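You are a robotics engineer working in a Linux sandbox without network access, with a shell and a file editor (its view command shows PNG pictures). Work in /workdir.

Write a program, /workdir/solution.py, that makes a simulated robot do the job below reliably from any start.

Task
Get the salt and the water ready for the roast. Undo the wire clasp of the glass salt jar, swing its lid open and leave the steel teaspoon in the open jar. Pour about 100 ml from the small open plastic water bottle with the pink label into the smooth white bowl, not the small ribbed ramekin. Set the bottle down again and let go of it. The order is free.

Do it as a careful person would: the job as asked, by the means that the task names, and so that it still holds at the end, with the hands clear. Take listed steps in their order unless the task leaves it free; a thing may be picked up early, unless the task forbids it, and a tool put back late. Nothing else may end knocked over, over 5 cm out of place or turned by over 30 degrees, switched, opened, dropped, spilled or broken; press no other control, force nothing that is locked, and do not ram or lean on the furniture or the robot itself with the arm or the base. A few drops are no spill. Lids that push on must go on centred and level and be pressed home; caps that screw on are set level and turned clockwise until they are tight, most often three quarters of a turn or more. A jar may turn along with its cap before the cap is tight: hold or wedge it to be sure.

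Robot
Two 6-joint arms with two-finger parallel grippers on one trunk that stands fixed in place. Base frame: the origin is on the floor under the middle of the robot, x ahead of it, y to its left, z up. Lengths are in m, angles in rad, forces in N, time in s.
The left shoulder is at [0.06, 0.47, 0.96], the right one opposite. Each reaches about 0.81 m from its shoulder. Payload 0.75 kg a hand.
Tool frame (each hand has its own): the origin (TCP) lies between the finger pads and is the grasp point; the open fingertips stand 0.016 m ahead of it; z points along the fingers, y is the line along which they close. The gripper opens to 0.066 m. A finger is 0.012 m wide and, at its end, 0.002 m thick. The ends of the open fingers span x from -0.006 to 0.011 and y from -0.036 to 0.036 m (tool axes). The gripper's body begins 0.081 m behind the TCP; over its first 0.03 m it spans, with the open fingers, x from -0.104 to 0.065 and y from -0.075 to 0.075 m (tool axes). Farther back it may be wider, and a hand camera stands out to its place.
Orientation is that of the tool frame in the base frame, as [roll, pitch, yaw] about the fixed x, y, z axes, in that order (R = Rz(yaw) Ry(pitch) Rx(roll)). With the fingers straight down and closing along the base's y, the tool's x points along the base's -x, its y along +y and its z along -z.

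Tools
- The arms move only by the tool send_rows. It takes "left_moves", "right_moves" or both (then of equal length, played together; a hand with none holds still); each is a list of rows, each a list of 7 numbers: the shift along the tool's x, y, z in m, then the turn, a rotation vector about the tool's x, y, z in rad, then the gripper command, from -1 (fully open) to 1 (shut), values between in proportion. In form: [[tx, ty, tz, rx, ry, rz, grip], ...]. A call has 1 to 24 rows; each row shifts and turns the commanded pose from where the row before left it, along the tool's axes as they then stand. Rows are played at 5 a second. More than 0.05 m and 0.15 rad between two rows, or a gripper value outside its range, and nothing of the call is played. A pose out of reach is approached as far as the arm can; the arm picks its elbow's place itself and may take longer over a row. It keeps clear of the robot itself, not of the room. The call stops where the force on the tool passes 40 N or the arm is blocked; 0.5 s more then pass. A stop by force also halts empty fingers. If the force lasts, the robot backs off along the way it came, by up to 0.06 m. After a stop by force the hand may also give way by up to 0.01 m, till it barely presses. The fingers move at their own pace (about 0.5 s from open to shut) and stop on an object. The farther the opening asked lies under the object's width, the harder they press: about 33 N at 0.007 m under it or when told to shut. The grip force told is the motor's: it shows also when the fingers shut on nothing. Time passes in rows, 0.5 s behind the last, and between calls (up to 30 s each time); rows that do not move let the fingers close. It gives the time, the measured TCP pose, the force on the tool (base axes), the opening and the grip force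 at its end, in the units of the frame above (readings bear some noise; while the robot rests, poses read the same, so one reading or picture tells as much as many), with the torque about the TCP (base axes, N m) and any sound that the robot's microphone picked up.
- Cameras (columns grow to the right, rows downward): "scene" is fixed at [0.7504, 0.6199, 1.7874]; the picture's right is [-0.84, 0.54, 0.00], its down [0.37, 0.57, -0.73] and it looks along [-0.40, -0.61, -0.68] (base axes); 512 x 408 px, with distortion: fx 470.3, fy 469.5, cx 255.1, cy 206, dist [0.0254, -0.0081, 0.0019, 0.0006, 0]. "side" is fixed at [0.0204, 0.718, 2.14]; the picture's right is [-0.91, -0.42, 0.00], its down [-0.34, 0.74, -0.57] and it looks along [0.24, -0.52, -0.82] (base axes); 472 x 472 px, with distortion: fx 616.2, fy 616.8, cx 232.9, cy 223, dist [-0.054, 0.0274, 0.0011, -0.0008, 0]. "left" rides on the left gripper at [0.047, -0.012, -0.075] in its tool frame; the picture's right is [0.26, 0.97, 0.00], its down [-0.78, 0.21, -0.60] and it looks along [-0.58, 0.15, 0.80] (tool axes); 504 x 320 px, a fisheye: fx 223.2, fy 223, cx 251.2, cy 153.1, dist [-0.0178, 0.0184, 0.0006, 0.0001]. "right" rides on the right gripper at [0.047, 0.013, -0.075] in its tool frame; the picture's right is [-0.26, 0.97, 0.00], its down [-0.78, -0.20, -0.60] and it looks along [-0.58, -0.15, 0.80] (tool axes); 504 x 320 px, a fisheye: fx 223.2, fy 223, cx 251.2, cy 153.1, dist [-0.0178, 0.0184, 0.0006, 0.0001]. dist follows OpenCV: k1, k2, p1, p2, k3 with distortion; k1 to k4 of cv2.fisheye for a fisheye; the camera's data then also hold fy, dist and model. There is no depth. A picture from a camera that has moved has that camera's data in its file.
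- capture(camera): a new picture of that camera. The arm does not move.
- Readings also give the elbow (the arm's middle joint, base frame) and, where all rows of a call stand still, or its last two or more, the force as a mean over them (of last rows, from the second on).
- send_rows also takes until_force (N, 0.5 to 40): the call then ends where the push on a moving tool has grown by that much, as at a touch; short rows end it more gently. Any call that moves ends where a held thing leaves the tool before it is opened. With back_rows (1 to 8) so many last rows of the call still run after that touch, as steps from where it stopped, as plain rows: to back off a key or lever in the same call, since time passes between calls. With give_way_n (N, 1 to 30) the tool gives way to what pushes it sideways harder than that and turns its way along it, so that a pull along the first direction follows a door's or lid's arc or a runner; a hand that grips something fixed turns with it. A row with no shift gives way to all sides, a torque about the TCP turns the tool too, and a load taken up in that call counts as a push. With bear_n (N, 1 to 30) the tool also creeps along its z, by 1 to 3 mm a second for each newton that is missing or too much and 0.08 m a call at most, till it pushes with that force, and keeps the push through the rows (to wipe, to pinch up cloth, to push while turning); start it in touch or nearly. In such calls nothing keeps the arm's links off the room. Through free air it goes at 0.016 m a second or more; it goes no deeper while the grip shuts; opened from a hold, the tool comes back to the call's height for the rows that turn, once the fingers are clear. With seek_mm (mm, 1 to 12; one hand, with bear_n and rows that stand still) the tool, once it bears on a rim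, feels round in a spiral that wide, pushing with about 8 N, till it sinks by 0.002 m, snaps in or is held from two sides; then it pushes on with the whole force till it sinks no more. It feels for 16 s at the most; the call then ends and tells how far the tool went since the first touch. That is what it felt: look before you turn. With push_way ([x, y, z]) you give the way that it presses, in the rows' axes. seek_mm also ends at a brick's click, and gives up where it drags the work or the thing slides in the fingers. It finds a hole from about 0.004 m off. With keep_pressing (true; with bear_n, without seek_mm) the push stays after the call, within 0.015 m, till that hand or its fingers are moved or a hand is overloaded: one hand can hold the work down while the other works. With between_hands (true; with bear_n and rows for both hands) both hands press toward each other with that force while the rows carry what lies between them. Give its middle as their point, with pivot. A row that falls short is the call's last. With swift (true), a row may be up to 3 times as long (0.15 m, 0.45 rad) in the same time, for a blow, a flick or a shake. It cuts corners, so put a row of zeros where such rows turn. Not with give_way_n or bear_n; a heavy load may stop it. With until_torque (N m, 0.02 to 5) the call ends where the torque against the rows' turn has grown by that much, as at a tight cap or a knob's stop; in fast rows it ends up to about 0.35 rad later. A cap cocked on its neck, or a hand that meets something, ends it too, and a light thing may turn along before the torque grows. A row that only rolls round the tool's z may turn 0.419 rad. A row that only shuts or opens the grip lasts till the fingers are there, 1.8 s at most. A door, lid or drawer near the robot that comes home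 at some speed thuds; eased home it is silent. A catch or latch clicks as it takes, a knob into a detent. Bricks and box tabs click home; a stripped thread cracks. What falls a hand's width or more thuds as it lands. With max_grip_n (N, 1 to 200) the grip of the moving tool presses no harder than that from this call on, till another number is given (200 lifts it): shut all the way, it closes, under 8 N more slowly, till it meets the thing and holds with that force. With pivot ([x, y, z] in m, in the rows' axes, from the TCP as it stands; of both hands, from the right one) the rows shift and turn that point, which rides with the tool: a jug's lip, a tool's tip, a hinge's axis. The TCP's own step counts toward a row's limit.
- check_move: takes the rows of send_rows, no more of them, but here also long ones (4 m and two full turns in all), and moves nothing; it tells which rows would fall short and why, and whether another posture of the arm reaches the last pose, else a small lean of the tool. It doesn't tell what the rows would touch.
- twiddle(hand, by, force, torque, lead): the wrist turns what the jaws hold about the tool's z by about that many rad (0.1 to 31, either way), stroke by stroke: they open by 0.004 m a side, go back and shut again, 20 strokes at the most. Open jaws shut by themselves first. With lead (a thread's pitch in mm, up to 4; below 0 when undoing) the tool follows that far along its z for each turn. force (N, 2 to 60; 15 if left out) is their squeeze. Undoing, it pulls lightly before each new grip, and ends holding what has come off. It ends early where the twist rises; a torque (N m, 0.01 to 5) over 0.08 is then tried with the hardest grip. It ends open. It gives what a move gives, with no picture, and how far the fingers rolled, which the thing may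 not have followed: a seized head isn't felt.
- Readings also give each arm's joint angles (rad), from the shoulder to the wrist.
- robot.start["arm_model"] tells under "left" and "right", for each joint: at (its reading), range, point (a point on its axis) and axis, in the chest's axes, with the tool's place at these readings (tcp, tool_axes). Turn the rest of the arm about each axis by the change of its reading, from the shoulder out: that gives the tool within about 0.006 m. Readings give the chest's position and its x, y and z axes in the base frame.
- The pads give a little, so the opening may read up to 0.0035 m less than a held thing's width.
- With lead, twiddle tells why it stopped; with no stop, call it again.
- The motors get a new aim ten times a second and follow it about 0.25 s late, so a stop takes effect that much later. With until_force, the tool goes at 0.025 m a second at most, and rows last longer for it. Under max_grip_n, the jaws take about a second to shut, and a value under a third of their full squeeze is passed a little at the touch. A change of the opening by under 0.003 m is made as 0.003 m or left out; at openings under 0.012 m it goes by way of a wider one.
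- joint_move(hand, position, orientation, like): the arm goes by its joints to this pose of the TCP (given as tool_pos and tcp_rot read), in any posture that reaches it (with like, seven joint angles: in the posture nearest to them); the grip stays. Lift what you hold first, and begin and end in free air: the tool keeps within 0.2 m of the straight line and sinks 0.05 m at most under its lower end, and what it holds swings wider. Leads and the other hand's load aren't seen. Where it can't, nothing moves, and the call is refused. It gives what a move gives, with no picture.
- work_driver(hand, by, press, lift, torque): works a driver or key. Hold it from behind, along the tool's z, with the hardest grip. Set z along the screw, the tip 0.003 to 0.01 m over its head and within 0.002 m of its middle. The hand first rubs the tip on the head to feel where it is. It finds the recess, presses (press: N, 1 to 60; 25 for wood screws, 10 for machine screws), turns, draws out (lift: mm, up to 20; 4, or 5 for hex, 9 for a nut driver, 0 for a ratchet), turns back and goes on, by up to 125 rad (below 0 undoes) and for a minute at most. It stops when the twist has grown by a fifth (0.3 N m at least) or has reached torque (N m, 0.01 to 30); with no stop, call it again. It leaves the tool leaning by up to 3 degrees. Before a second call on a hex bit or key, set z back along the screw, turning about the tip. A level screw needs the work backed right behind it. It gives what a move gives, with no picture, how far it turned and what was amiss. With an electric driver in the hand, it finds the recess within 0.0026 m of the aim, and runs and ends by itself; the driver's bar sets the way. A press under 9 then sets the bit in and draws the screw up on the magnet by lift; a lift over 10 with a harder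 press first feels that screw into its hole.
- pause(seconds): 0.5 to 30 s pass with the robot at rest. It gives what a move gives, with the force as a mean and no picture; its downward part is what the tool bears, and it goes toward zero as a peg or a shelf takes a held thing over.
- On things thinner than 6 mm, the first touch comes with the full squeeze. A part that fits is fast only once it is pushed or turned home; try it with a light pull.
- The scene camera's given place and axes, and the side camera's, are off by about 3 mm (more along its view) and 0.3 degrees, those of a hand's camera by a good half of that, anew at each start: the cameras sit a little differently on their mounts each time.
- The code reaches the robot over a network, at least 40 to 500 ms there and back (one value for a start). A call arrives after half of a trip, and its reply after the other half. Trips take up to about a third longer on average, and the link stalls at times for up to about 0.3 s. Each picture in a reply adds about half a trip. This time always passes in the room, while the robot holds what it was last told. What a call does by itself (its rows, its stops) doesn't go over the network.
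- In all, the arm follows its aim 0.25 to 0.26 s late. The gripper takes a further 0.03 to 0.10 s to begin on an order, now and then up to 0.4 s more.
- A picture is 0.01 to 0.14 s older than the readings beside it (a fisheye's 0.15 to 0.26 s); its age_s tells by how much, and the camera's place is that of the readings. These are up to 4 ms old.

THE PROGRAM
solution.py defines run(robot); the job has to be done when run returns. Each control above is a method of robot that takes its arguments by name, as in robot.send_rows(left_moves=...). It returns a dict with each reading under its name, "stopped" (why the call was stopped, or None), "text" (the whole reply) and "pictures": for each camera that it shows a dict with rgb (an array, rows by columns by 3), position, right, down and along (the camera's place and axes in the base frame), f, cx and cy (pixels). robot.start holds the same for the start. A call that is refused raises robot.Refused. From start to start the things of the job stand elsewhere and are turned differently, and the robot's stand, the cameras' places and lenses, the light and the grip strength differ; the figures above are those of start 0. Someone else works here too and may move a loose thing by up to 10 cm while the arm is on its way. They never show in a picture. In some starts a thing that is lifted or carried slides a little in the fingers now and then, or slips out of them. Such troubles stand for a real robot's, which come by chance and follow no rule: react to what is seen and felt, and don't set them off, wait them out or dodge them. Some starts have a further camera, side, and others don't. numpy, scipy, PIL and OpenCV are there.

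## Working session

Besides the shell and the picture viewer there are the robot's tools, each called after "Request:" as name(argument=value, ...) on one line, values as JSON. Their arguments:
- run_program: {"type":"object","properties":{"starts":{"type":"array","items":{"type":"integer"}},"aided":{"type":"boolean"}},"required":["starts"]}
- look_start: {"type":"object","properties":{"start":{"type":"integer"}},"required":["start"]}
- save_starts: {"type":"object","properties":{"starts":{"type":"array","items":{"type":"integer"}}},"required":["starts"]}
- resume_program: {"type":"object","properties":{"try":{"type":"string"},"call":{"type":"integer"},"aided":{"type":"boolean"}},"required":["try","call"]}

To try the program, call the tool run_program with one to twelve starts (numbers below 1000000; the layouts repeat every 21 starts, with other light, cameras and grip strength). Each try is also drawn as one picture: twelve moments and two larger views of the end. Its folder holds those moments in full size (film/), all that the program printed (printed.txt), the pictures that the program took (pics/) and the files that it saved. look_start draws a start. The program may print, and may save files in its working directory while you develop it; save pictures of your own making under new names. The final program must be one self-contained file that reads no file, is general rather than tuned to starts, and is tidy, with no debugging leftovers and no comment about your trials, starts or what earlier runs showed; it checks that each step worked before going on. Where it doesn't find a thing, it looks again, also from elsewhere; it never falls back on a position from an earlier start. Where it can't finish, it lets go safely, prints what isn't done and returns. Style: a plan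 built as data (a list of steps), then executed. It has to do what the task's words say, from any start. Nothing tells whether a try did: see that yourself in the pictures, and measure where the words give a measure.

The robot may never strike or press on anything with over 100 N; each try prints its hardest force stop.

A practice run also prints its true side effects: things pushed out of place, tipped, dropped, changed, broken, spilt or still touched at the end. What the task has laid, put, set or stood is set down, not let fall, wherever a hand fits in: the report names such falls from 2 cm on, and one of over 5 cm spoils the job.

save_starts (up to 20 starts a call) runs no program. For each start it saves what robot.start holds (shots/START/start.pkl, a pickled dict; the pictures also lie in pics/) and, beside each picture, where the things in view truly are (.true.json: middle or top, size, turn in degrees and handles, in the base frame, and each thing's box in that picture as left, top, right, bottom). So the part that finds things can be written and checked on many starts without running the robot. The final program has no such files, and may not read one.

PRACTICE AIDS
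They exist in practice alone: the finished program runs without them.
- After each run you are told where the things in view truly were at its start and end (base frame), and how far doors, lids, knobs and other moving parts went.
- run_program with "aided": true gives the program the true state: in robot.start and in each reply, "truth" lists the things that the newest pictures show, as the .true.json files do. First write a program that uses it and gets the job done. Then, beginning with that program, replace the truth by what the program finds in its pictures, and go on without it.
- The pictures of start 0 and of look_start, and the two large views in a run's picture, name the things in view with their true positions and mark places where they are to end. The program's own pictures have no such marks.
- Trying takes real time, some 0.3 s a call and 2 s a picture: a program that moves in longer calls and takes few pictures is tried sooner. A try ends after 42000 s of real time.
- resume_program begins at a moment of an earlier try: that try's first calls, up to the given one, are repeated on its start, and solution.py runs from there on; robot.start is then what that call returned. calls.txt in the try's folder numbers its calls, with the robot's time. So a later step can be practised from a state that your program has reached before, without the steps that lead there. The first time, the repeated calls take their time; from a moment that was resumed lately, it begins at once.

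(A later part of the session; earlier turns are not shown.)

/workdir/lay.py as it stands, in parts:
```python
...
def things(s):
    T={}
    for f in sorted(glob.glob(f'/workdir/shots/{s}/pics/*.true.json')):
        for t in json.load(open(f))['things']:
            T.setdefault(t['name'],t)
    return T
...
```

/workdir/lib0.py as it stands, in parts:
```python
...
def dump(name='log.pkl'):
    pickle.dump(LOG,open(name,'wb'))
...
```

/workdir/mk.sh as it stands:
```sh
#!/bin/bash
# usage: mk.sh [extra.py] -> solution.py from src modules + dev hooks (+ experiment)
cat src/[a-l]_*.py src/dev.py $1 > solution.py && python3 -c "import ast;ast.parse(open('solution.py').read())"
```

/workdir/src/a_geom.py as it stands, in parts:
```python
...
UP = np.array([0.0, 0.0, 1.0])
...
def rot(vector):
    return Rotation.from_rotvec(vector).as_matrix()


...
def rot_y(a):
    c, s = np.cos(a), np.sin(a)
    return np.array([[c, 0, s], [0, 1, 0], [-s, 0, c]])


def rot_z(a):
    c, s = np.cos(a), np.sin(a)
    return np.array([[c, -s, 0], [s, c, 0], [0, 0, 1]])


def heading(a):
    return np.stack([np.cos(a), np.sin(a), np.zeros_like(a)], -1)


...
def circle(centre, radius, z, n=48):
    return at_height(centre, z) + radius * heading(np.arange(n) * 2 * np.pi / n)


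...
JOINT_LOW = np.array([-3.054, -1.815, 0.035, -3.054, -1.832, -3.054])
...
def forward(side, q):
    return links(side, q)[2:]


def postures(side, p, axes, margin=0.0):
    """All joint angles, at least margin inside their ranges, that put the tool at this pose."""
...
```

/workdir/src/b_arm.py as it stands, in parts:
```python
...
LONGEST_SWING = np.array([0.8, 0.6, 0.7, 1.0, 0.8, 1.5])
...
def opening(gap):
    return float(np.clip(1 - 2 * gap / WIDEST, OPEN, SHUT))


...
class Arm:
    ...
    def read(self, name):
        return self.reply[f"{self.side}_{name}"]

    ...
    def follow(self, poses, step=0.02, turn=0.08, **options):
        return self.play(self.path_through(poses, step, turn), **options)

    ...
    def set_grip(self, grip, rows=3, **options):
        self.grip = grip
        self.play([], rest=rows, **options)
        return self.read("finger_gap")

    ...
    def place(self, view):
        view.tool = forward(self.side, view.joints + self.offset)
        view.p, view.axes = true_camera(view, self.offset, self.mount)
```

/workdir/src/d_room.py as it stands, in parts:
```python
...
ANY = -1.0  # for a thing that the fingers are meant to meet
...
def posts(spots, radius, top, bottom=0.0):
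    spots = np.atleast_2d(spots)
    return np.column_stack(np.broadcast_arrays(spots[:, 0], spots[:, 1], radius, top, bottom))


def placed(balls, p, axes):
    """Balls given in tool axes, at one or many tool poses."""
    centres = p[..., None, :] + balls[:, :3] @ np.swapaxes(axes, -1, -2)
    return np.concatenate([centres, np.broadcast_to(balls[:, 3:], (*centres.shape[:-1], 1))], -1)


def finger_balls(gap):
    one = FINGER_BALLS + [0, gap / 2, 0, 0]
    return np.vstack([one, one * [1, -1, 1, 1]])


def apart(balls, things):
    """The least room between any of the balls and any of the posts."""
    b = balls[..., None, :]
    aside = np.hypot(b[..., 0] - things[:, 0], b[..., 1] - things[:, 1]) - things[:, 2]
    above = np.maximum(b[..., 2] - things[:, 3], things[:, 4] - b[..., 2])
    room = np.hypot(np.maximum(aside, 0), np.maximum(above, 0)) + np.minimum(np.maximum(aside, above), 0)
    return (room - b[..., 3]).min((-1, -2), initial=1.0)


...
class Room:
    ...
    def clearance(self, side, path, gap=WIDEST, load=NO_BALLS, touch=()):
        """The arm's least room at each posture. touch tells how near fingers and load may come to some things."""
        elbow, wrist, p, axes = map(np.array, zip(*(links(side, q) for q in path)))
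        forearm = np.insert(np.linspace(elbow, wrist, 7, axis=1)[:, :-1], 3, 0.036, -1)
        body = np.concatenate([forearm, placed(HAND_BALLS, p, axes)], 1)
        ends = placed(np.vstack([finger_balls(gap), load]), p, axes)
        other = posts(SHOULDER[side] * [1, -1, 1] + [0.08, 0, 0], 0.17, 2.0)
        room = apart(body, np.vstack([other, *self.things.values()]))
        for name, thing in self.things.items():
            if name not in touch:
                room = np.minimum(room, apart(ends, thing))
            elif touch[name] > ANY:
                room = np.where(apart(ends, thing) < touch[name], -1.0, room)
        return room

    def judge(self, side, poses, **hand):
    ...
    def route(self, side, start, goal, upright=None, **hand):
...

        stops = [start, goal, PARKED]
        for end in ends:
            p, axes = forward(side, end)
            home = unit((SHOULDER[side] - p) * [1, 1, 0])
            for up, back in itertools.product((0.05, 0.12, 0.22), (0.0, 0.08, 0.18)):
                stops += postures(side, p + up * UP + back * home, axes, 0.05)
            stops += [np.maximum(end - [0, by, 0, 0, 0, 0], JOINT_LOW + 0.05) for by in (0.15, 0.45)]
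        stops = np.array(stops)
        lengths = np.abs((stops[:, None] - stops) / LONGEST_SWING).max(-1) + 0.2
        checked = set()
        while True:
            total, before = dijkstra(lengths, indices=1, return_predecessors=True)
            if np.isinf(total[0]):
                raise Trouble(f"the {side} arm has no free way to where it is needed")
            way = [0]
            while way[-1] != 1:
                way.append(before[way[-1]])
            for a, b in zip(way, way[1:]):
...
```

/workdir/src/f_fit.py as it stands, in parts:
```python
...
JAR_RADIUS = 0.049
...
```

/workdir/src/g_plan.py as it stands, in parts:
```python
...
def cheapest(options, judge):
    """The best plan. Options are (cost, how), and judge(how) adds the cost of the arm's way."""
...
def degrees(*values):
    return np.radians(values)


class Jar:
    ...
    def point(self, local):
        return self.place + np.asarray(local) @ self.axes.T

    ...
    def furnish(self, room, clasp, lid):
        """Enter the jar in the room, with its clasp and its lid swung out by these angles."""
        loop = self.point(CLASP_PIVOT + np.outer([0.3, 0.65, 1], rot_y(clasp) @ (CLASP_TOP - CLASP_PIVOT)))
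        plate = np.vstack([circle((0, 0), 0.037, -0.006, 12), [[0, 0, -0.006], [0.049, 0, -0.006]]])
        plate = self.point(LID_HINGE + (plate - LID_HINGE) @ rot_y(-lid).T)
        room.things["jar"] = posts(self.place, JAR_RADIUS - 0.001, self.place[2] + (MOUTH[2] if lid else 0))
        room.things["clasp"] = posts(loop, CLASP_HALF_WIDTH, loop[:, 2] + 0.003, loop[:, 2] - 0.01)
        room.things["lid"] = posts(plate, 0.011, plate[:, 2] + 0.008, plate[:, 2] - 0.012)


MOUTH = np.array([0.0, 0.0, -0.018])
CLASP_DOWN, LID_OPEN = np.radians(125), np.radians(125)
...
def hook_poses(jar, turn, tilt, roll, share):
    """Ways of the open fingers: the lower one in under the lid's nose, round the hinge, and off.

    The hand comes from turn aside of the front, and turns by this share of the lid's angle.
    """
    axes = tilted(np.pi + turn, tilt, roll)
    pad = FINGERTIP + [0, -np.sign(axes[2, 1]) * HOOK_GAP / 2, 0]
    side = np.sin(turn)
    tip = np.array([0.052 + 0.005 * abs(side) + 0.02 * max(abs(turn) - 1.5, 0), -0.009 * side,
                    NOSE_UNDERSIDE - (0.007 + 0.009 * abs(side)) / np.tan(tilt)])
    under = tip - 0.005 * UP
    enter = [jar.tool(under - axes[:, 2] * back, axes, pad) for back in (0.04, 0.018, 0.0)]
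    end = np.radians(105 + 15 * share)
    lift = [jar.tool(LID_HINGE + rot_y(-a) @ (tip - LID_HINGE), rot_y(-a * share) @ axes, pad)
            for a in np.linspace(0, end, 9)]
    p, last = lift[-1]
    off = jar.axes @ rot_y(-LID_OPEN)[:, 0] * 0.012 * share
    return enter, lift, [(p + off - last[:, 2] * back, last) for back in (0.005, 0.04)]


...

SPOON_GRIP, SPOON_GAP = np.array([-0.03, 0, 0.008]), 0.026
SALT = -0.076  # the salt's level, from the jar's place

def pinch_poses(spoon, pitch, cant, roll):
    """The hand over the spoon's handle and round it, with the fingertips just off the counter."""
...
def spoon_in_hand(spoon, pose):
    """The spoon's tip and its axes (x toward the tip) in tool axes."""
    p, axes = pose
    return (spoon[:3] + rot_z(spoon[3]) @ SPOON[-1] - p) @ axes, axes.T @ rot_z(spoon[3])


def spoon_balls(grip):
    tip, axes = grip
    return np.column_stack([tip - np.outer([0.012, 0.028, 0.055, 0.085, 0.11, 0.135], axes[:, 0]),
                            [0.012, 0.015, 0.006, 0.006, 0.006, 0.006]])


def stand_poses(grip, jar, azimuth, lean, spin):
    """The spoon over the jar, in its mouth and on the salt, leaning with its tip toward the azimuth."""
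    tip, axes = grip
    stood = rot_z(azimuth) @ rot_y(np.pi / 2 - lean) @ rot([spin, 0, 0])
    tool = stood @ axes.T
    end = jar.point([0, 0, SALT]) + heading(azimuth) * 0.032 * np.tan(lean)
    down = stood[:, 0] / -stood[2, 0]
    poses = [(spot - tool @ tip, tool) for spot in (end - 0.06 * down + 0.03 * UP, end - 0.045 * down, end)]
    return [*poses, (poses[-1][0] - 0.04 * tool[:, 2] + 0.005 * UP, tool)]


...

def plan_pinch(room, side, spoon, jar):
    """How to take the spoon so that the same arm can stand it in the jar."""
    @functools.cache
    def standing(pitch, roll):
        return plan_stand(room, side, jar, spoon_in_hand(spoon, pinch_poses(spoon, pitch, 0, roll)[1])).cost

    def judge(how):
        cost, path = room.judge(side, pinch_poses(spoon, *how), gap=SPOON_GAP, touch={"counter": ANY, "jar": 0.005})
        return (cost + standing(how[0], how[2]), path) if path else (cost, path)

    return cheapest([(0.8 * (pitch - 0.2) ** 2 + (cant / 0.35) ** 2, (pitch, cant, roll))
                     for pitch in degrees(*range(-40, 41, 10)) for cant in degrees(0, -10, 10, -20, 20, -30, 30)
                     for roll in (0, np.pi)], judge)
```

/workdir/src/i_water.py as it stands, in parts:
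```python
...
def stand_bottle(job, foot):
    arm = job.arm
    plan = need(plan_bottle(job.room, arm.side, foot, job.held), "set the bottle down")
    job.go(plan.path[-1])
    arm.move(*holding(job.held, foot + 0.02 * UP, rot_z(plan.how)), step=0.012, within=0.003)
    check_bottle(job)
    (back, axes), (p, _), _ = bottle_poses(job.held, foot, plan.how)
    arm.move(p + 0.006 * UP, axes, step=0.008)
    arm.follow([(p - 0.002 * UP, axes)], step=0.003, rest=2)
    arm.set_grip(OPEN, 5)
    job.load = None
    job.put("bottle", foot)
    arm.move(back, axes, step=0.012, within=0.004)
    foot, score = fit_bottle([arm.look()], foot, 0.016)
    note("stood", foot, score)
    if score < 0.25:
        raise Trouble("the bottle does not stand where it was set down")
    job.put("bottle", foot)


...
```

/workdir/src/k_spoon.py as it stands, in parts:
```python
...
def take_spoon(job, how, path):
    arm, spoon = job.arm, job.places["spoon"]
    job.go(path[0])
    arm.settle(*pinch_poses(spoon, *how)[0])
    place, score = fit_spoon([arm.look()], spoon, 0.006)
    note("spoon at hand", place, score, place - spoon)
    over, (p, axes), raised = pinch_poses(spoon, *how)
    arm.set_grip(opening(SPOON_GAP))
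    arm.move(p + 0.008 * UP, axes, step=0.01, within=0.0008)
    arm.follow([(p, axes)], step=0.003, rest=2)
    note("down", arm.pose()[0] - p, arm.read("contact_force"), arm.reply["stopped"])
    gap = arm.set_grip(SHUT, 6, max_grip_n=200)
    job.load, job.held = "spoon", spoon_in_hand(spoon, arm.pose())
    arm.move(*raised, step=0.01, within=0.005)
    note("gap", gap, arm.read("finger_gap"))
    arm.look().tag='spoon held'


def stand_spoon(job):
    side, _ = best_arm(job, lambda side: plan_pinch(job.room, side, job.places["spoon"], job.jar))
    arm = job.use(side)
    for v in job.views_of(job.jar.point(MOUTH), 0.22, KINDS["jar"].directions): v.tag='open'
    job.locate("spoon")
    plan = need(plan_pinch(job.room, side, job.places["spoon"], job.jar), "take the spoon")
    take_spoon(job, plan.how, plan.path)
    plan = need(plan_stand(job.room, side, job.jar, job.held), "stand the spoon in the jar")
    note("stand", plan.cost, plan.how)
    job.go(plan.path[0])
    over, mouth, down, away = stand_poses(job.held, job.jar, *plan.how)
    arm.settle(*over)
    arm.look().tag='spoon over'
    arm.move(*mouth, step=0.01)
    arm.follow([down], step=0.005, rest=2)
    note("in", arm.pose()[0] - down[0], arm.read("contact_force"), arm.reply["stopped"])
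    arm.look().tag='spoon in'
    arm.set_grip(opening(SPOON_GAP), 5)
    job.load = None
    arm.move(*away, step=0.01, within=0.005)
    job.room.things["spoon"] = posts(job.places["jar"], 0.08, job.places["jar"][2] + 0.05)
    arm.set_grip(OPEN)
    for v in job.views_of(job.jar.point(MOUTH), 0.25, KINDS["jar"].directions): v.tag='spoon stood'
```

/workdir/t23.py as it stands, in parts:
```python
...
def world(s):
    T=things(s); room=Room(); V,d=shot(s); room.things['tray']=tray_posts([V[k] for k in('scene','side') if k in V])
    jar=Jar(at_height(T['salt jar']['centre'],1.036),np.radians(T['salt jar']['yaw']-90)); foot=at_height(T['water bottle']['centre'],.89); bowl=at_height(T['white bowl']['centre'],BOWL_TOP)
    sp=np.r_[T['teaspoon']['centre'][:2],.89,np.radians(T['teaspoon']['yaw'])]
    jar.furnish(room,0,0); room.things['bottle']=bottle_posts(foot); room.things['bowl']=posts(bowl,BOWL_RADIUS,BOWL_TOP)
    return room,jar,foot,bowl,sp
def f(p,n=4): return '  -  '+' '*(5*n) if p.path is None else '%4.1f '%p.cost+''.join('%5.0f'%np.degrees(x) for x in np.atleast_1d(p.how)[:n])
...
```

Request:
run_program(starts=[14], aided=true)

```text
start 14: the program crashed; ended at 447 s after 362 calls; force stops 0; side effects: none; picture: runs/017_start14/film.png
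truly, at the start (base frame, m): wire clasp middle [0.307, -0.011, 1.029], turned to 0.0 degrees (shut 0.0, open 150.0); salt jar lid middle [0.364, -0.006, 1.03], turned to -0.0 degrees (shut 0.0, open 125.0); teaspoon middle [0.398, 0.177, 0.897], turned -92.0 degrees; salt jar middle [0.364, -0.006, 0.954], turned -85.0 degrees; water bottle middle [0.48, 0.31, 0.971], turned 119.0 degrees; white bowl middle [0.592, 0.062, 0.925], turned 12.0 degrees; rosemary sprig middle [0.318, -0.423, 0.968], turned 165.0 degrees; tomato wedge middle [0.294, -0.487, 0.95], turned -65.0 degrees; tomato wedge middle [0.334, -0.482, 0.949], turned -5.0 degrees; white onion slice middle [0.283, -0.403, 0.959], turned -90.0 degrees; rosemary sprig middle [0.345, -0.448, 0.95], turned 126.0 degrees; red pepper strip middle [0.29, -0.43, 0.944], turned -9.0 degrees; potato chunk middle [0.263, -0.411, 0.953], turned 150.0 degrees; rosemary sprig middle [0.384, -0.479, 0.953], turned -64.0 degrees; potato chunk middle [0.289, -0.461, 0.929], turned -5.0 degrees; potato chunk middle [0.341, -0.52, 0.937], turned -99.0 degrees
truly, at the end (base frame, m): wire clasp middle [0.285, -0.005, 0.993], turned to 109.7 degrees (shut 0.0, open 150.0); salt jar lid middle [0.457, -0.004, 1.063], turned to 125.0 degrees (shut 0.0, open 125.0); teaspoon middle [0.367, -0.016, 0.977], turned 55.0 degrees; salt jar middle [0.366, -0.005, 0.954], turned -90.0 degrees; water bottle middle [0.482, 0.311, 0.971], turned 118.0 degrees; white bowl middle [0.592, 0.062, 0.925], turned 12.0 degrees; white onion slice middle [0.283, -0.403, 0.959], turned -90.0 degrees; rosemary sprig middle [0.318, -0.423, 0.968], turned 165.0 degrees; tomato wedge middle [0.294, -0.487, 0.95], turned -65.0 degrees; potato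 chunk middle [0.263, -0.411, 0.953], turned 150.0 degrees; red pepper strip middle [0.29, -0.43, 0.944], turned -9.0 degrees; tomato wedge middle [0.334, -0.482, 0.949], turned -5.0 degrees; potato chunk middle [0.289, -0.461, 0.929], turned -5.0 degrees; green pepper strip middle [0.237, -0.336, 0.951], turned -23.0 degrees; pan handle middle [0.24, -0.427, 0.922], turned to -0.0 degrees (shut 0.0, open 95.0); rosemary sprig middle [0.345, -0.448, 0.95], turned 126.0 degrees
truly, parts that move: wire clasp turns from 0 (shut) to 150 (open) degrees: 0 at the start, 0 to 109.7 on the way, 109.7 at the end; salt jar lid turns from 0 (shut) to 125 (open) degrees: -0 at the start, -0 to 125 on the way, 125 at the end; pan handle turns from 0 (shut) to 95 (open) degrees: -0 at the start, -0 to -0 on the way, -0 at the end; cutlery drawer slides from 0 (shut) to 400 (open) mm: 0 at the start, 0 to 0 on the way, 0 at the end
Traceback (most recent call last):
  File "solution.py", line 1782, in run
    pickle.dump([{k:x for k,x in v.__dict__.items() if k not in('shade','colours','pink','wires')} for v in LOG],open('views.pkl','wb'))
    ~~~~~~~~~~~^^^^^^^^^^^^^^^^^^^^^^^^^^^^^^^^^^^^^^^^^^^^^^^^^^^^^^^^^^^^^^^^^^^^^^^^^^^^^^^^^^^^^^^^^^^^^^^^^^^^^^^^^^^^^^^^^^^^^^^^^
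_pickle.PicklingError: Can't pickle <class '<run_path>.Held'>: import of module '<run_path>' failed
```

```bash
cd /workdir && cut -c1-200 runs/017_start14/notes.txt; python3 - <<'E'
s=open('/workdir/src/dev.py').read()
s=s.replace("pickle.dump([{k:x for k,x","pickle.dump([{k:(tuple(x) if isinstance(x,tuple) else x) for k,x")
open('/workdir/src/dev.py','w').write(s)
E
```

```text
0 v0 t0    truth clasp [0]
0 v0 t0    truth lid [-0]
0 v0 t0    truth spoon [0.398 0.177 0.897 -92 0]
0 v0 t0    truth jar [0.364 -0.006 0.954 -85 0]
0 v0 t0    truth bottle [0.48 0.31 0.971 119 0]
0 v0 t0    truth bowl [0.592 0.062 0.925 12 0]
0 v2 t0 STEP look round the counter
60 v20 t57 STEP pour 100 ml of water into the white bowl
74 v26 t84 locate bowl [0.5832 0.0605 0.9595] 0.524
91 v30 t100 locate bottle [0.4715 0.309 0.8914] 0.504
101 v31 t113 bottle at hand 0 [0.483 0.302 0.8926] 0.357
107 v32 t120 bottle at hand 1 [0.4769 0.3077 0.895] 0.324
111 v32 t127 gap 0.051
114 v33 t130 held [0.0731 -0.0007 0.0263] [-0.9458 0.0234 -0.3239] 0.631
116 v35 t130 pour 0.290 (6.109 -1.222 0.015 0)
121 v36 t137 held [0.0746 -0.0001 0.0246] [-0.9537 0.0159 -0.3002] 0.644
123 v37 t140 held [0.0724 0.0001 0.0279] [-0.941 0.0159 -0.3381] 0.614
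125 v38 t143 held [0.0746 -0.0003 0.0254] [-0.9476 0.0109 -0.3192] 0.643
127 v39 t146 held [0.0716 0.0002 0.0283] [-0.9376 0.0109 -0.3475] 0.649
131 v40 t158 held [0.072 0 0.0279] [-0.941 0.0109 -0.3381] 0.600
136 v43 t165 held [0.0739 -0.0003 0.0261] [-0.946 0.0134 -0.3239] 0.651
138 v44 t168 held [0.0731 0.0008 0.0267] [-0.946 0.0084 -0.324] 0.626
143 v45 t185 held [0.0744 -0.0003 0.0256] [-0.9476 0.0134 -0.3192] 0.620
148 v48 t192 held [0.074 -0.0007 0.0258] [-0.9475 0.0184 -0.3192] 0.634
150 v49 t196 held [0.0714 0.0006 0.0287] [-0.9394 0.0084 -0.3428] 0.622
150 v49 t196 STEP set the bottle down
158 v52 t204 held [0.0733 -0.001 0.0263] [-0.9458 0.0259 -0.3239] 0.604
159 v52 t206    truth bottle [0.478 0.31 0.979 118 1]
160 v52 t207    truth bottle [0.48 0.31 0.979 118 1]
161 v52 t209    truth bottle [0.48 0.311 0.972 118 2]
162 v52 t210    truth bottle [0.482 0.311 0.971 118 0]
164 v53 t212 stood [0.4857 0.3023 0.8924] 0.360
164 v53 t212 STEP undo the clasp
186 v59 t236 locate jar [0.3701 -0.0087 1.044] 0.421
186 v59 t236 clasp yaw 185.000 0.247 0.090
198 v61 t249 clasp [180.9 0.1862] 0.259
198 v61 t249 arms {left:(0.123 (0.000 0.349 1.571)) right:(0.106 (0.000 -0.349 -1.571))}
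208 v62 t261 jar at hand [0.3693 -0.0097 1.043] 0.452 [-0.0008 -0.001 -0.0014]
215 v62 t272 wedged [-0.0005 -0.0008 -0.0004] (8.500 10.200 4.800) None
216 v62 t274    truth clasp [109.7]
216 v62 t274    truth jar [0.365 -0.006 0.954 -89 0]
216 v62 t274 spread 0.014 [-0.0029 0.0016 -0.0015] (9.500 14.500 7.000) None
217 v62 t275 spread 0.024 [-0.003 0.0016 -0.0031] (11.400 16.900 8.100) None
218 v62 t277 spread 0.034 [-0.0023 0.0012 -0.0027] (3.800 4.600 -0.700) None
235 v68 t292 locate jar [0.371 -0.0078 1.044] 0.455
245 v70 t304 clasp [180 109.7] 0.428
245 v70 t304 STEP swing the lid open
245 v70 t304 arms {left:(0.361 (-1.396 1.309 -1.571 1)) right:(0.249 (1.396 1.309 1.571 1))}
255 v71 t315 jar at hand [0.3782 -0.0002 1.044] 0.223 [0.0072 0.0076 0.0001]
262 v71 t325 under [0.0003 -0.0016 0.0029] (-7.200 -11.500 0.400) None
263 v71 t329    truth lid [61.3]
264 v71 t334    truth lid [125]
264 v71 t334 lifted [-0.0012 0.0015 0.0001] (-25.800 -12.100 -3.500) None
286 v77 t357 STEP leave the teaspoon in the jar
286 v77 t357 arms {left:(0.052 (0.175 0.000 3.142)) right:(inf None)}
313 v86 t383 locate spoon [0.3913 0.1773 0.8915 4.67] 0.318
320 v87 t391 spoon at hand [0.3903 0.175 0.8905 4.67] 0.414 [-0.001 -0.0023 -0.001 0]
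327 v87 t403 down [0.0002 -0.002 0.0017] (2.100 -0.100 7.000) None
328 v87 t405    truth spoon [0.399 0.177 0.897 -92 4]
329 v87 t408    truth spoon [0.4 0.179 0.954 -92 4]
329 v87 t408 gap 0.007 0.007
330 v88 t408 stand 0.052 (1.047 0.559 -0.349)
331 v88 t410    truth spoon [0.256 0.29 1.178 -92 4]
333 v88 t412    truth spoon [0.335 0.175 1.177 -41 15]
334 v88 t414    truth spoon [0.37 0.061 1.157 5 38]
335 v88 t416    truth spoon [0.353 -0.058 1.114 59 59]
337 v88 t418    truth spoon [0.35 -0.056 1.101 63 58]
338 v88 t419    truth spoon [0.352 -0.055 1.113 60 59]
341 v89 t422    truth spoon [0.355 -0.048 1.068 61 59]
342 v89 t423    truth spoon [0.357 -0.046 1.069 60 59]
343 v89 t426    truth spoon [0.369 -0.022 1.025 61 59]
343 v89 t426 in [-0.0003 0.0006 0.0012] (16.100 -17.700 3.500) None
345 v90 t429    truth spoon [0.367 -0.016 0.978 54 59]
359 v94 t443 STEP take the hands away
362 v94 t447 cpu 29.424
```

View /workdir/runs/017_start14/film.png

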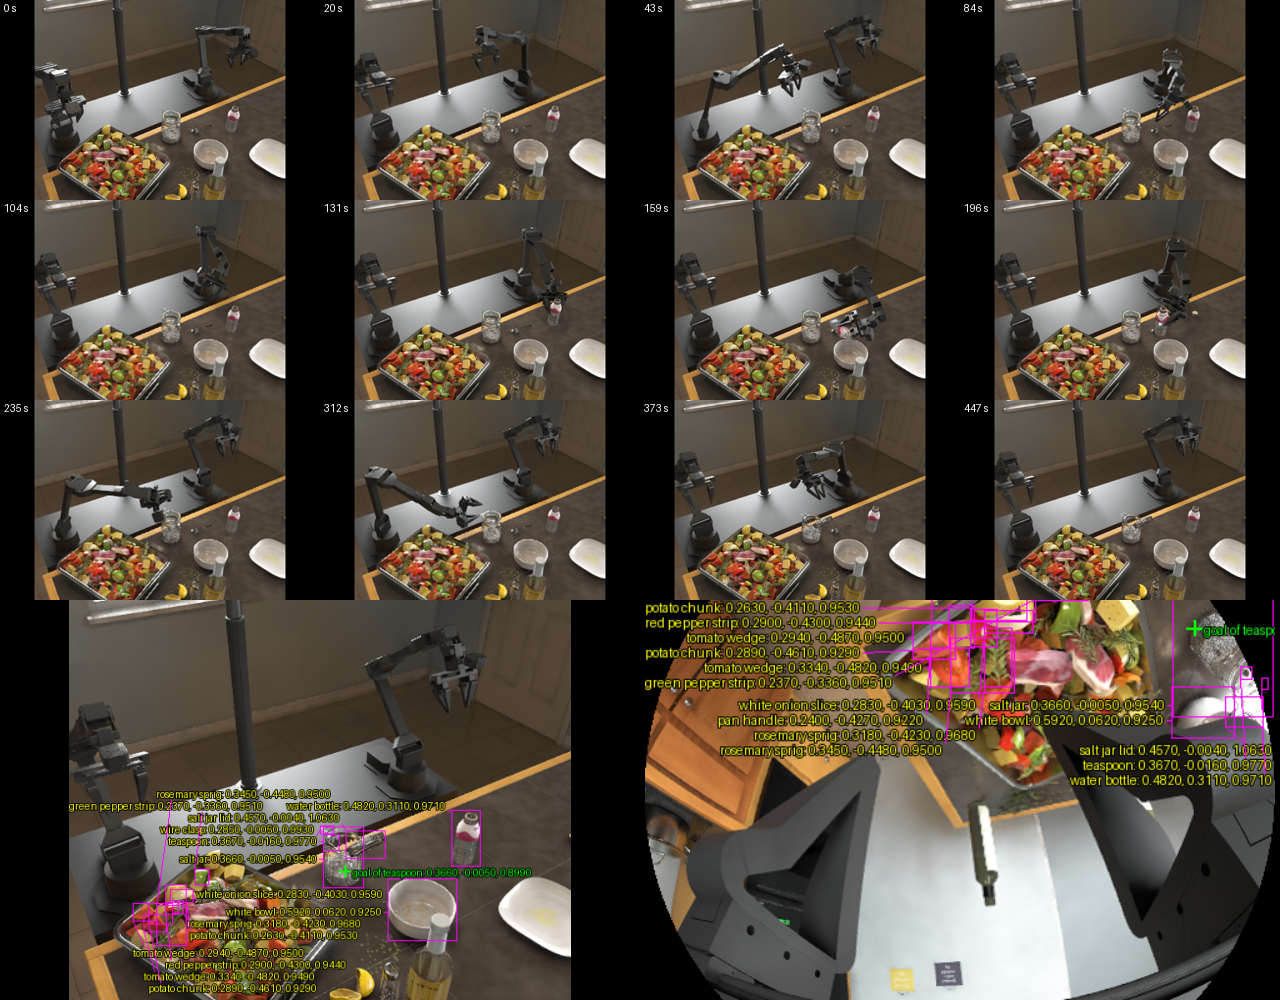

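```bash
cd /workdir; ls runs/017_start14/pics/*.png | sed 's/.*\///' | tr '\n' ' ' | cut -c1-1500; python3 - <<'E'
import cv2,glob,numpy as np
F=sorted(glob.glob('/workdir/runs/017_start14/pics/*.png'))
n=len(F); print(n)
pick=[n-94+i for i in (30,31,72,73,86,87,88,89,91)]
ims=[cv2.resize(cv2.imread(F[i]),(504,320)) for i in pick]
cv2.imwrite('/workdir/v/a.png',np.vstack([np.hstack(ims[i:i+3]) for i in (0,3,6)]))
E
```

```text
000_left.png 000_right.png 000_scene.png 000_side.png 005_scene.png 006_side.png 009_left.png 013_left.png 016_left.png 019_left.png 023_left.png 026_left.png 030_left.png 034_left.png 041_right.png 044_right.png 048_right.png 051_right.png 055_right.png 058_right.png 062_right.png 065_right.png 070_scene.png 071_side.png 073_scene.png 074_side.png 080_left.png 084_left.png 087_scene.png 088_side.png 097_left.png 104_left.png 116_left.png 123_left.png 131_left.png 132_scene.png 133_side.png 138_left.png 141_left.png 143_left.png 145_left.png 151_left.png 152_scene.png 153_side.png 156_left.png 159_left.png 165_left.png 166_scene.png 167_side.png 170_left.png 172_left.png 173_scene.png 174_side.png 180_left.png 187_left.png 195_scene.png 196_side.png 201_right.png 204_right.png 207_right.png 211_right.png 217_right.png 224_right.png 234_right.png 249_scene.png 250_side.png 253_right.png 256_right.png 259_right.png 263_right.png 270_right.png 274_right.png 285_right.png 303_right.png 307_right.png 310_right.png 313_right.png 317_scene.png 318_side.png 322_left.png 325_left.png 328_left.png 332_left.png 334_scene.png 335_side.png 339_left.png 342_left.png 345_left.png 352_left.png 363_left.png 374_left.png 378_left.png 384_left.png 387_left.png 391_left.png 394_left.png 
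96
```

View /workdir/v/a.png

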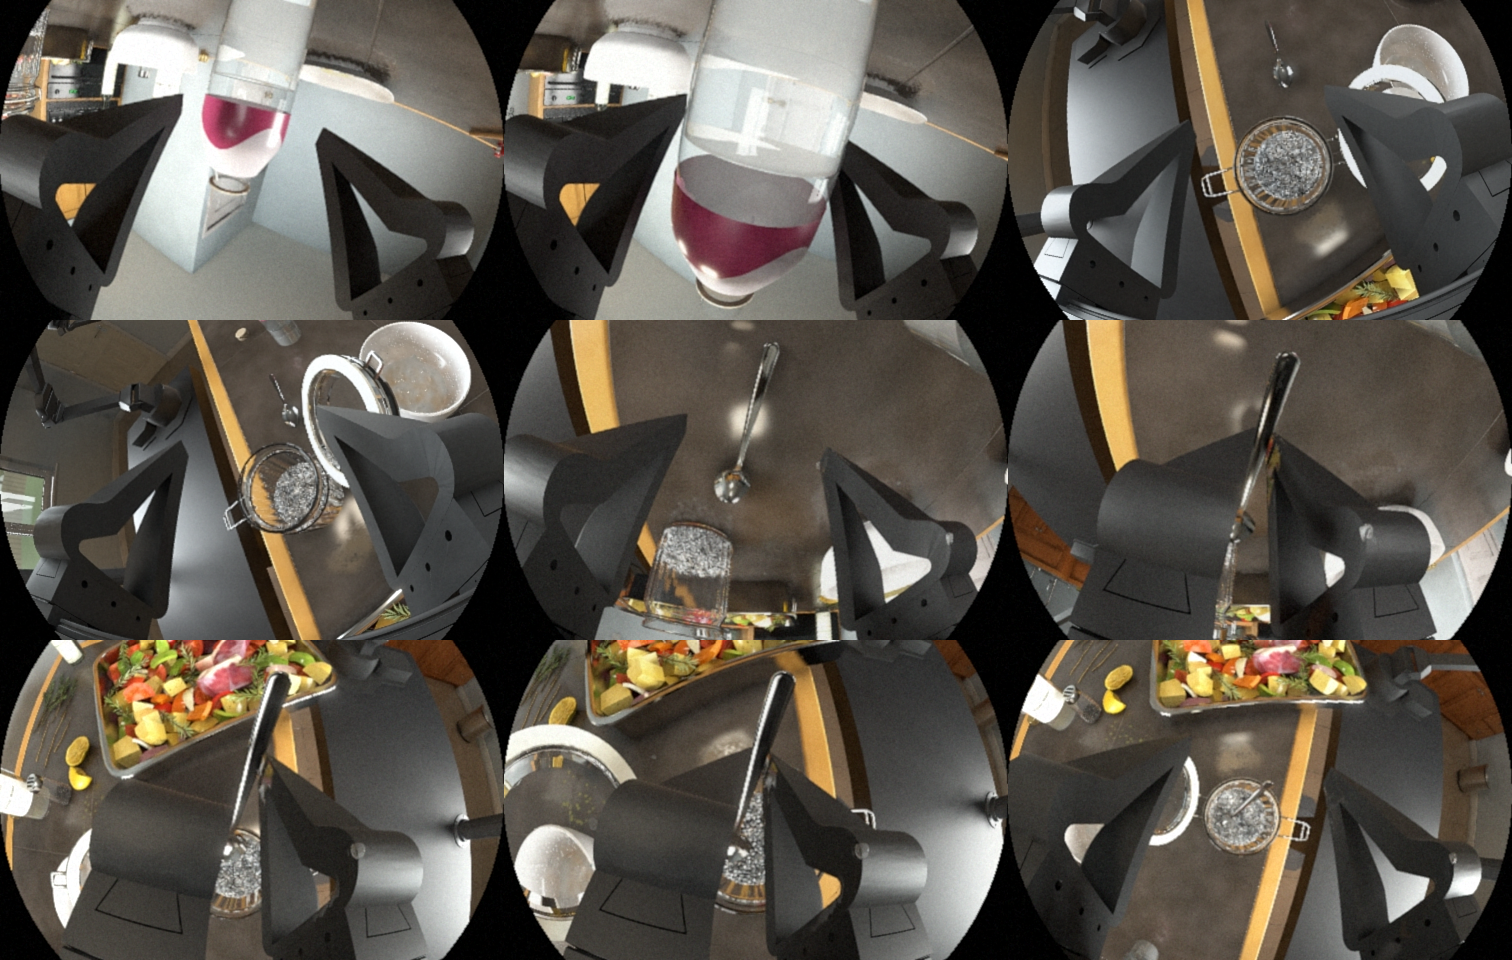

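```bash
cd /workdir && python3 - <<'E'
s=open('src/g_plan.py').read()
s=s.replace('''        room.things["jar"] = posts(self.place, JAR_RADIUS - 0.001, self.place[2] + (MOUTH[2] if lid else 0))
''','''        room.things["jar"] = (posts(circle(self.place, 0.042, 0, 24), 0.007, self.place[2] + MOUTH[2]) if lid
                              else posts(self.place, JAR_RADIUS - 0.001, self.place[2]))
''')
s=s.replace("end = np.radians(105 + 15 * share)","end = np.radians(105 + 8 * share)")
s=s.replace('''SPOON_GRIP, SPOON_GAP = np.array([-0.03, 0, 0.008]), 0.026
SALT = -0.076  # the salt's level, from the jar's place''','''SPOON_GRIP, SPOON_GAP = np.array([-0.046, 0, 0.005]), 0.022
JAR_FLOOR = -0.137  # from the jar's place; the spoon sinks through the salt down to it''')
old=s[s.index('def stand_poses'):s.index('def plan_pinch')]
new='''def stand_poses(grip, jar, azimuth, lean, spin, short):
    """The spoon over the jar's mouth, and this far short of its floor with the tip leaning toward the azimuth."""
    tip, axes = grip
    tool = rot_z(azimuth) @ rot_y(np.pi / 2 - lean) @ rot([spin, 0, 0]) @ axes.T
    over = jar.point(MOUTH + 0.025 * UP) + heading(azimuth) * 0.02 * np.tan(lean)
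    down = jar.point([0, 0, JAR_FLOOR + short]) + heading(azimuth) * 0.052 * np.tan(lean)
    poses = [(spot - tool @ tip, tool) for spot in np.linspace(over, down, 4)]
    return poses, (poses[-1][0] - 0.035 * tool[:, 2] + 0.015 * UP, tool)


def plan_stand(room, side, jar, grip):
    def judge(how):
        way, off = stand_poses(grip, jar, *how)
        cost, path = room.judge(side, [*way, off], gap=SPOON_GAP, touch={"jar": 0.005})
        if path and room.clearance(side, path[:4], 0.006, spoon_balls(grip), {"jar": ANY}).min() < 0.006:
            return np.inf, None
        return cost, path

    return cheapest([(1.5 * abs(lean - 0.4) + 0.1 * abs(spin) + 50 * short, (azimuth, lean, spin, short))
                     for azimuth in degrees(*range(0, 360, 24)) for lean in degrees(8, 16, 23)
                     for spin in degrees(*range(-180, 180, 20)) for short in (0.005, 0.016, 0.03)], judge)


'''
s=s.replace(old,new)
open('src/g_plan.py','w').write(s)
s=open('src/d_room.py').read()
s=s.replace('''        stops = np.array(stops)
        lengths = np.abs((stops[:, None] - stops) / LONGEST_SWING).max(-1) + 0.2
''','''        for between_ends, by in itertools.product(np.linspace(start, goal, 5)[1:-1], (0.1, 0.25, 0.5)):
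            stops.append(np.maximum(between_ends - [0, by, 0, 0, 0, 0], JOINT_LOW + 0.05))
        stops = np.array(stops)
        tips = np.array([forward(side, q)[0] for q in stops])
        lengths = (np.abs((stops[:, None] - stops) / LONGEST_SWING).max(-1) + 0.2
                   + (10 if "load" in hand else 2) * np.linalg.norm(tips[:, None] - tips, axis=-1))
''')
open('src/d_room.py','w').write(s)
s=open('src/k_spoon.py').read()
s=s.replace('''    over, mouth, down, away = stand_poses(job.held, job.jar, *plan.how)
''','''    (over, _, mouth, down), away = stand_poses(job.held, job.jar, *plan.how)
''').replace("arm.follow([(p, axes)], step=0.003, rest=2)","arm.follow([(p - 0.002 * UP, axes)], step=0.003, rest=2)")
open('src/k_spoon.py','w').write(s)
E
cat > t28.py <<'E'
from t23 import *
for s in map(int,sys.argv[1:]):
    room,jar,foot,bowl,sp=world(s); t=time.time(); out='%2d'%s
    jar.furnish(room,CLASP_DOWN,LID_OPEN)
    for side in('left','right'):
        p=plan_pinch(room,side,sp,jar); out+=' | '+side[0]+f(p,3)
        if p.path:
            q=plan_stand(room,side,jar,spoon_in_hand(sp,pinch_poses(sp,*p.how)[1])); out+=' st '+f(q,3)+(' %.3f'%q.how[3] if q.path else '')
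    print(out,'%.1fs'%(time.time()-t),flush=True)
E
(python3 t28.py 0 1 2 3 4 5 6 7 8 9 10 > o1.txt 2>&1 &) ; python3 t28.py 11 12 13 14 15 16 17 18 19 20 > o2.txt 2>&1; sleep 20; cat o1.txt o2.txt | head -30 | cut -c1-150
```

```text
 0 | l 1.4    20    0  180 st  1.4   240    8  100 0.016 | r 0.4    20    0    0 st  0.4   144   16    0 0.005 20.5s
 1 | l  -                  | r  -                  4.9s
 2 | l  -                  | r 3.8    20  -30    0 st  0.5   144   16   20 0.005 23.6s
 3 | l 0.4    20    0    0 st  0.4    96   16    0 0.005 | r  -                  19.9s
 4 | l  -                  | r  -                  16.6s
 5 | l 2.4     0  -10    0 st  1.6    96   23   20 0.030 | r  -                  12.0s
 6 | l 2.0    20  -20    0 st  0.5   144   16   20 0.005 | r 2.0    20  -20    0 st  0.5   216   16   20 0.005 31.5s
 7 | l 1.8    20    0  180 st  1.7   216   23  140 0.030 | r  -                  29.0s
 8 | l 0.4    20    0    0 st  0.4   168   16    0 0.005 | r 1.2    40   10    0 st  0.6   264   16    0 0.005 19.5s
 9 | l 0.5    20    0    0 st  0.5   120   16    0 0.005 | r  -                  26.2s
10 | l 0.4    20    0    0 st  0.4   144   16    0 0.005 | r 3.3    20   30  180 st  1.3   264    8   40 0.016 35.1s
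11 | l 2.2    10   10    0 st  1.6   216   23   60 0.030 | r  -                  30.8s
12 | l 1.1    10   10    0 st  0.8   168   23    0 0.016 | r  -                  19.3s
13 | l 1.5    20    0    0 st  1.5   216    8   80 0.016 | r  -                  6.6s
14 | l 1.3    10   10    0 st  0.9   168   23    0 0.016 | r  -                  30.4s
15 | l 1.8    10   10    0 st  0.8    48   23    0 0.016 | r  -                  25.0s
16 | l  -                  | r 4.0     0  -30    0 st  1.5   144   23    0 0.030 19.5s
17 | l 2.4    10   20    0 st  0.8    72   23  -20 0.016 | r  -                  37.1s
18 | l 1.4    20    0    0 st  1.4    24    8  -60 0.016 | r 1.0    30   10    0 st  0.4   312   16    0 0.005 12.3s
19 | l  -                  | r 2.7    40  -10    0 st  1.9   120   23  -80 0.030 27.1s
20 | l 1.5    30    0  180 st  0.8   168    8    0 0.005 | r  -                  29.9s
```

```bash
cd /workdir && python3 - <<'E'
s=open('src/d_room.py').read()
s=s.replace('''    """The least room between any of the balls and any of the posts."""
    b = balls[..., None, :]
''','''    """The least room between any of the balls and any of the posts near them."""
    spots = balls.reshape(-1, 4)[:, :2]
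    things = things[(np.maximum(spots.min(0) - things[:, :2], things[:, :2] - spots.max(0)).max(1) < things[:, 2] + 0.11)]
    b = balls[..., None, :]
''')
s=s.replace('''        for name, thing in self.things.items():
            if name not in touch:
                room = np.minimum(room, apart(ends, thing))
            elif touch[name] > ANY:
                room = np.where(apart(ends, thing) < touch[name], -1.0, room)
        return room
''','''        room = np.minimum(room, apart(ends, np.vstack([v for k, v in self.things.items() if k not in touch])))
        for name in touch:
            if touch[name] > ANY:
                room = np.where(apart(ends, self.things[name]) < touch[name], -1.0, room)
        return room
''')
open('src/d_room.py','w').write(s)
s=open('src/g_plan.py').read()
old=s[s.index('def plan_stand'):s.index('def plan_pinch')]
new='''STANDS = [(1.5 * abs(lean - 0.4) + 0.1 * abs(spin) + 50 * short, (azimuth, lean, spin, short))
          for azimuth in degrees(*range(0, 360, 24)) for lean in degrees(8, 16, 23)
          for spin in degrees(*range(-180, 180, 20)) for short in (0.005, 0.016, 0.028, 0.04)]


def plan_stand(room, side, jar, grip):
    def judge(how):
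        way, off = stand_poses(grip, jar, *how)
        if not postures(side, *way[0]) or apart(placed(finger_balls(LET_GO_GAP), *way[-1]), room.things["jar"]) < 0.004:
            return np.inf, None
        cost, path = room.judge(side, [way[0], way[-1], off], gap=LET_GO_GAP, touch={"jar": 0.004})
        if path and room.clearance(side, path[:2], 0.006, spoon_balls(grip), {"jar": ANY}).min() < 0.006:
            return np.inf, None
        return cost, path

    return cheapest(STANDS, judge)


'''
s=s.replace(old,new).replace("SPOON_GRIP, SPOON_GAP = np.array([-0.046, 0, 0.005]), 0.022","SPOON_GRIP, SPOON_GAP, LET_GO_GAP = np.array([-0.046, 0, 0.005]), 0.026, 0.016")
s=s.replace("rot_z(azimuth) @ rot_y(np.pi / 2 - lean) @ rot([spin, 0, 0]) @ axes.T","rot_z(azimuth) @ rot_y(np.pi - lean) @ rot_z(spin) @ rot_y(-np.pi / 2) @ axes.T")
s=s.replace('''    poses = [(spot - tool @ tip, tool) for spot in np.linspace(over, down, 4)]
''','''    poses = [(spot - tool @ tip, tool) for spot in (over, 0.2 * over + 0.8 * down, down)]
''')
open('src/g_plan.py','w').write(s)
s=open('src/k_spoon.py').read()
s=s.replace("(over, _, mouth, down), away","(over, mouth, down), away").replace("arm.set_grip(opening(SPOON_GAP), 5)","arm.set_grip(opening(LET_GO_GAP), 5)")
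open('src/k_spoon.py','w').write(s)
E
(python3 t28.py 0 1 2 3 4 5 6 7 8 9 10 > o1.txt 2>&1 &) ; python3 t28.py 11 12 13 14 15 16 17 18 19 20 > o2.txt 2>&1; sleep 12; cat o1.txt o2.txt | head -30 | cut -c1-150; ./mk.sh
```

```text
 0 | l 1.3    30    0    0 st  1.2   240   16  100 0.016 | r 0.4    20    0    0 st  0.4   144   16    0 0.005 4.4s
 1 | l  -                  | r  -                  1.6s
 2 | l  -                  | r 3.6    20  -30    0 st  0.5   144   16   20 0.005 4.5s
 3 | l 0.4    20    0    0 st  0.4    96   16    0 0.005 | r  -                  2.5s
 4 | l 3.7   -10  -20    0 st  2.0    48   23  -20 0.040 | r  -                  2.4s
 5 | l 2.3     0  -10    0 st  1.5    96   23   20 0.028 | r  -                  0.7s
 6 | l 2.0    20  -20    0 st  0.4   120   16    0 0.005 | r 2.0    20  -20    0 st  0.5   144   16    0 0.005 4.2s
 7 | l 1.7    20    0  180 st  1.6   216   23  140 0.028 | r  -                  6.2s
 8 | l 0.4    20    0    0 st  0.4   168   16    0 0.005 | r 1.1    40   10    0 st  0.5   288   16   20 0.005 2.4s
 9 | l 0.5    20    0    0 st  0.5   120   16    0 0.005 | r  -                  3.4s
10 | l 0.4    20    0    0 st  0.4   144   16    0 0.005 | r 3.2    20   30  180 st  1.3   264    8   40 0.016 4.4s
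11 | l 1.9    10   10    0 st  1.2   168   16   20 0.016 | r 3.3   -10   10    0 st  2.0   144   23    0 0.040 7.1s
12 | l 1.1    10   10    0 st  0.8   168   23    0 0.016 | r  -                  2.1s
13 | l 1.3    30    0    0 st  1.2   240   16  100 0.016 | r  -                  1.4s
14 | l 1.3    10   10    0 st  0.8   168   23    0 0.016 | r  -                  4.3s
15 | l 1.8    10   10    0 st  0.8    48   23    0 0.016 | r  -                  4.0s
16 | l  -                  | r 3.9     0  -30    0 st  1.4   144   23    0 0.028 5.1s
17 | l 2.4     0   10    0 st  1.4   120   23   20 0.028 | r  -                  4.5s
18 | l 1.2    30    0    0 st  1.2   336   16 -100 0.016 | r 1.0    30   10    0 st  0.4   312   16    0 0.005 2.8s
19 | l  -                  | r 2.7    40  -10    0 st  1.8   120   23  -80 0.028 9.4s
20 | l 1.4    20    0    0 st  0.8   144   16  -20 0.005 | r  -                  3.8s
```

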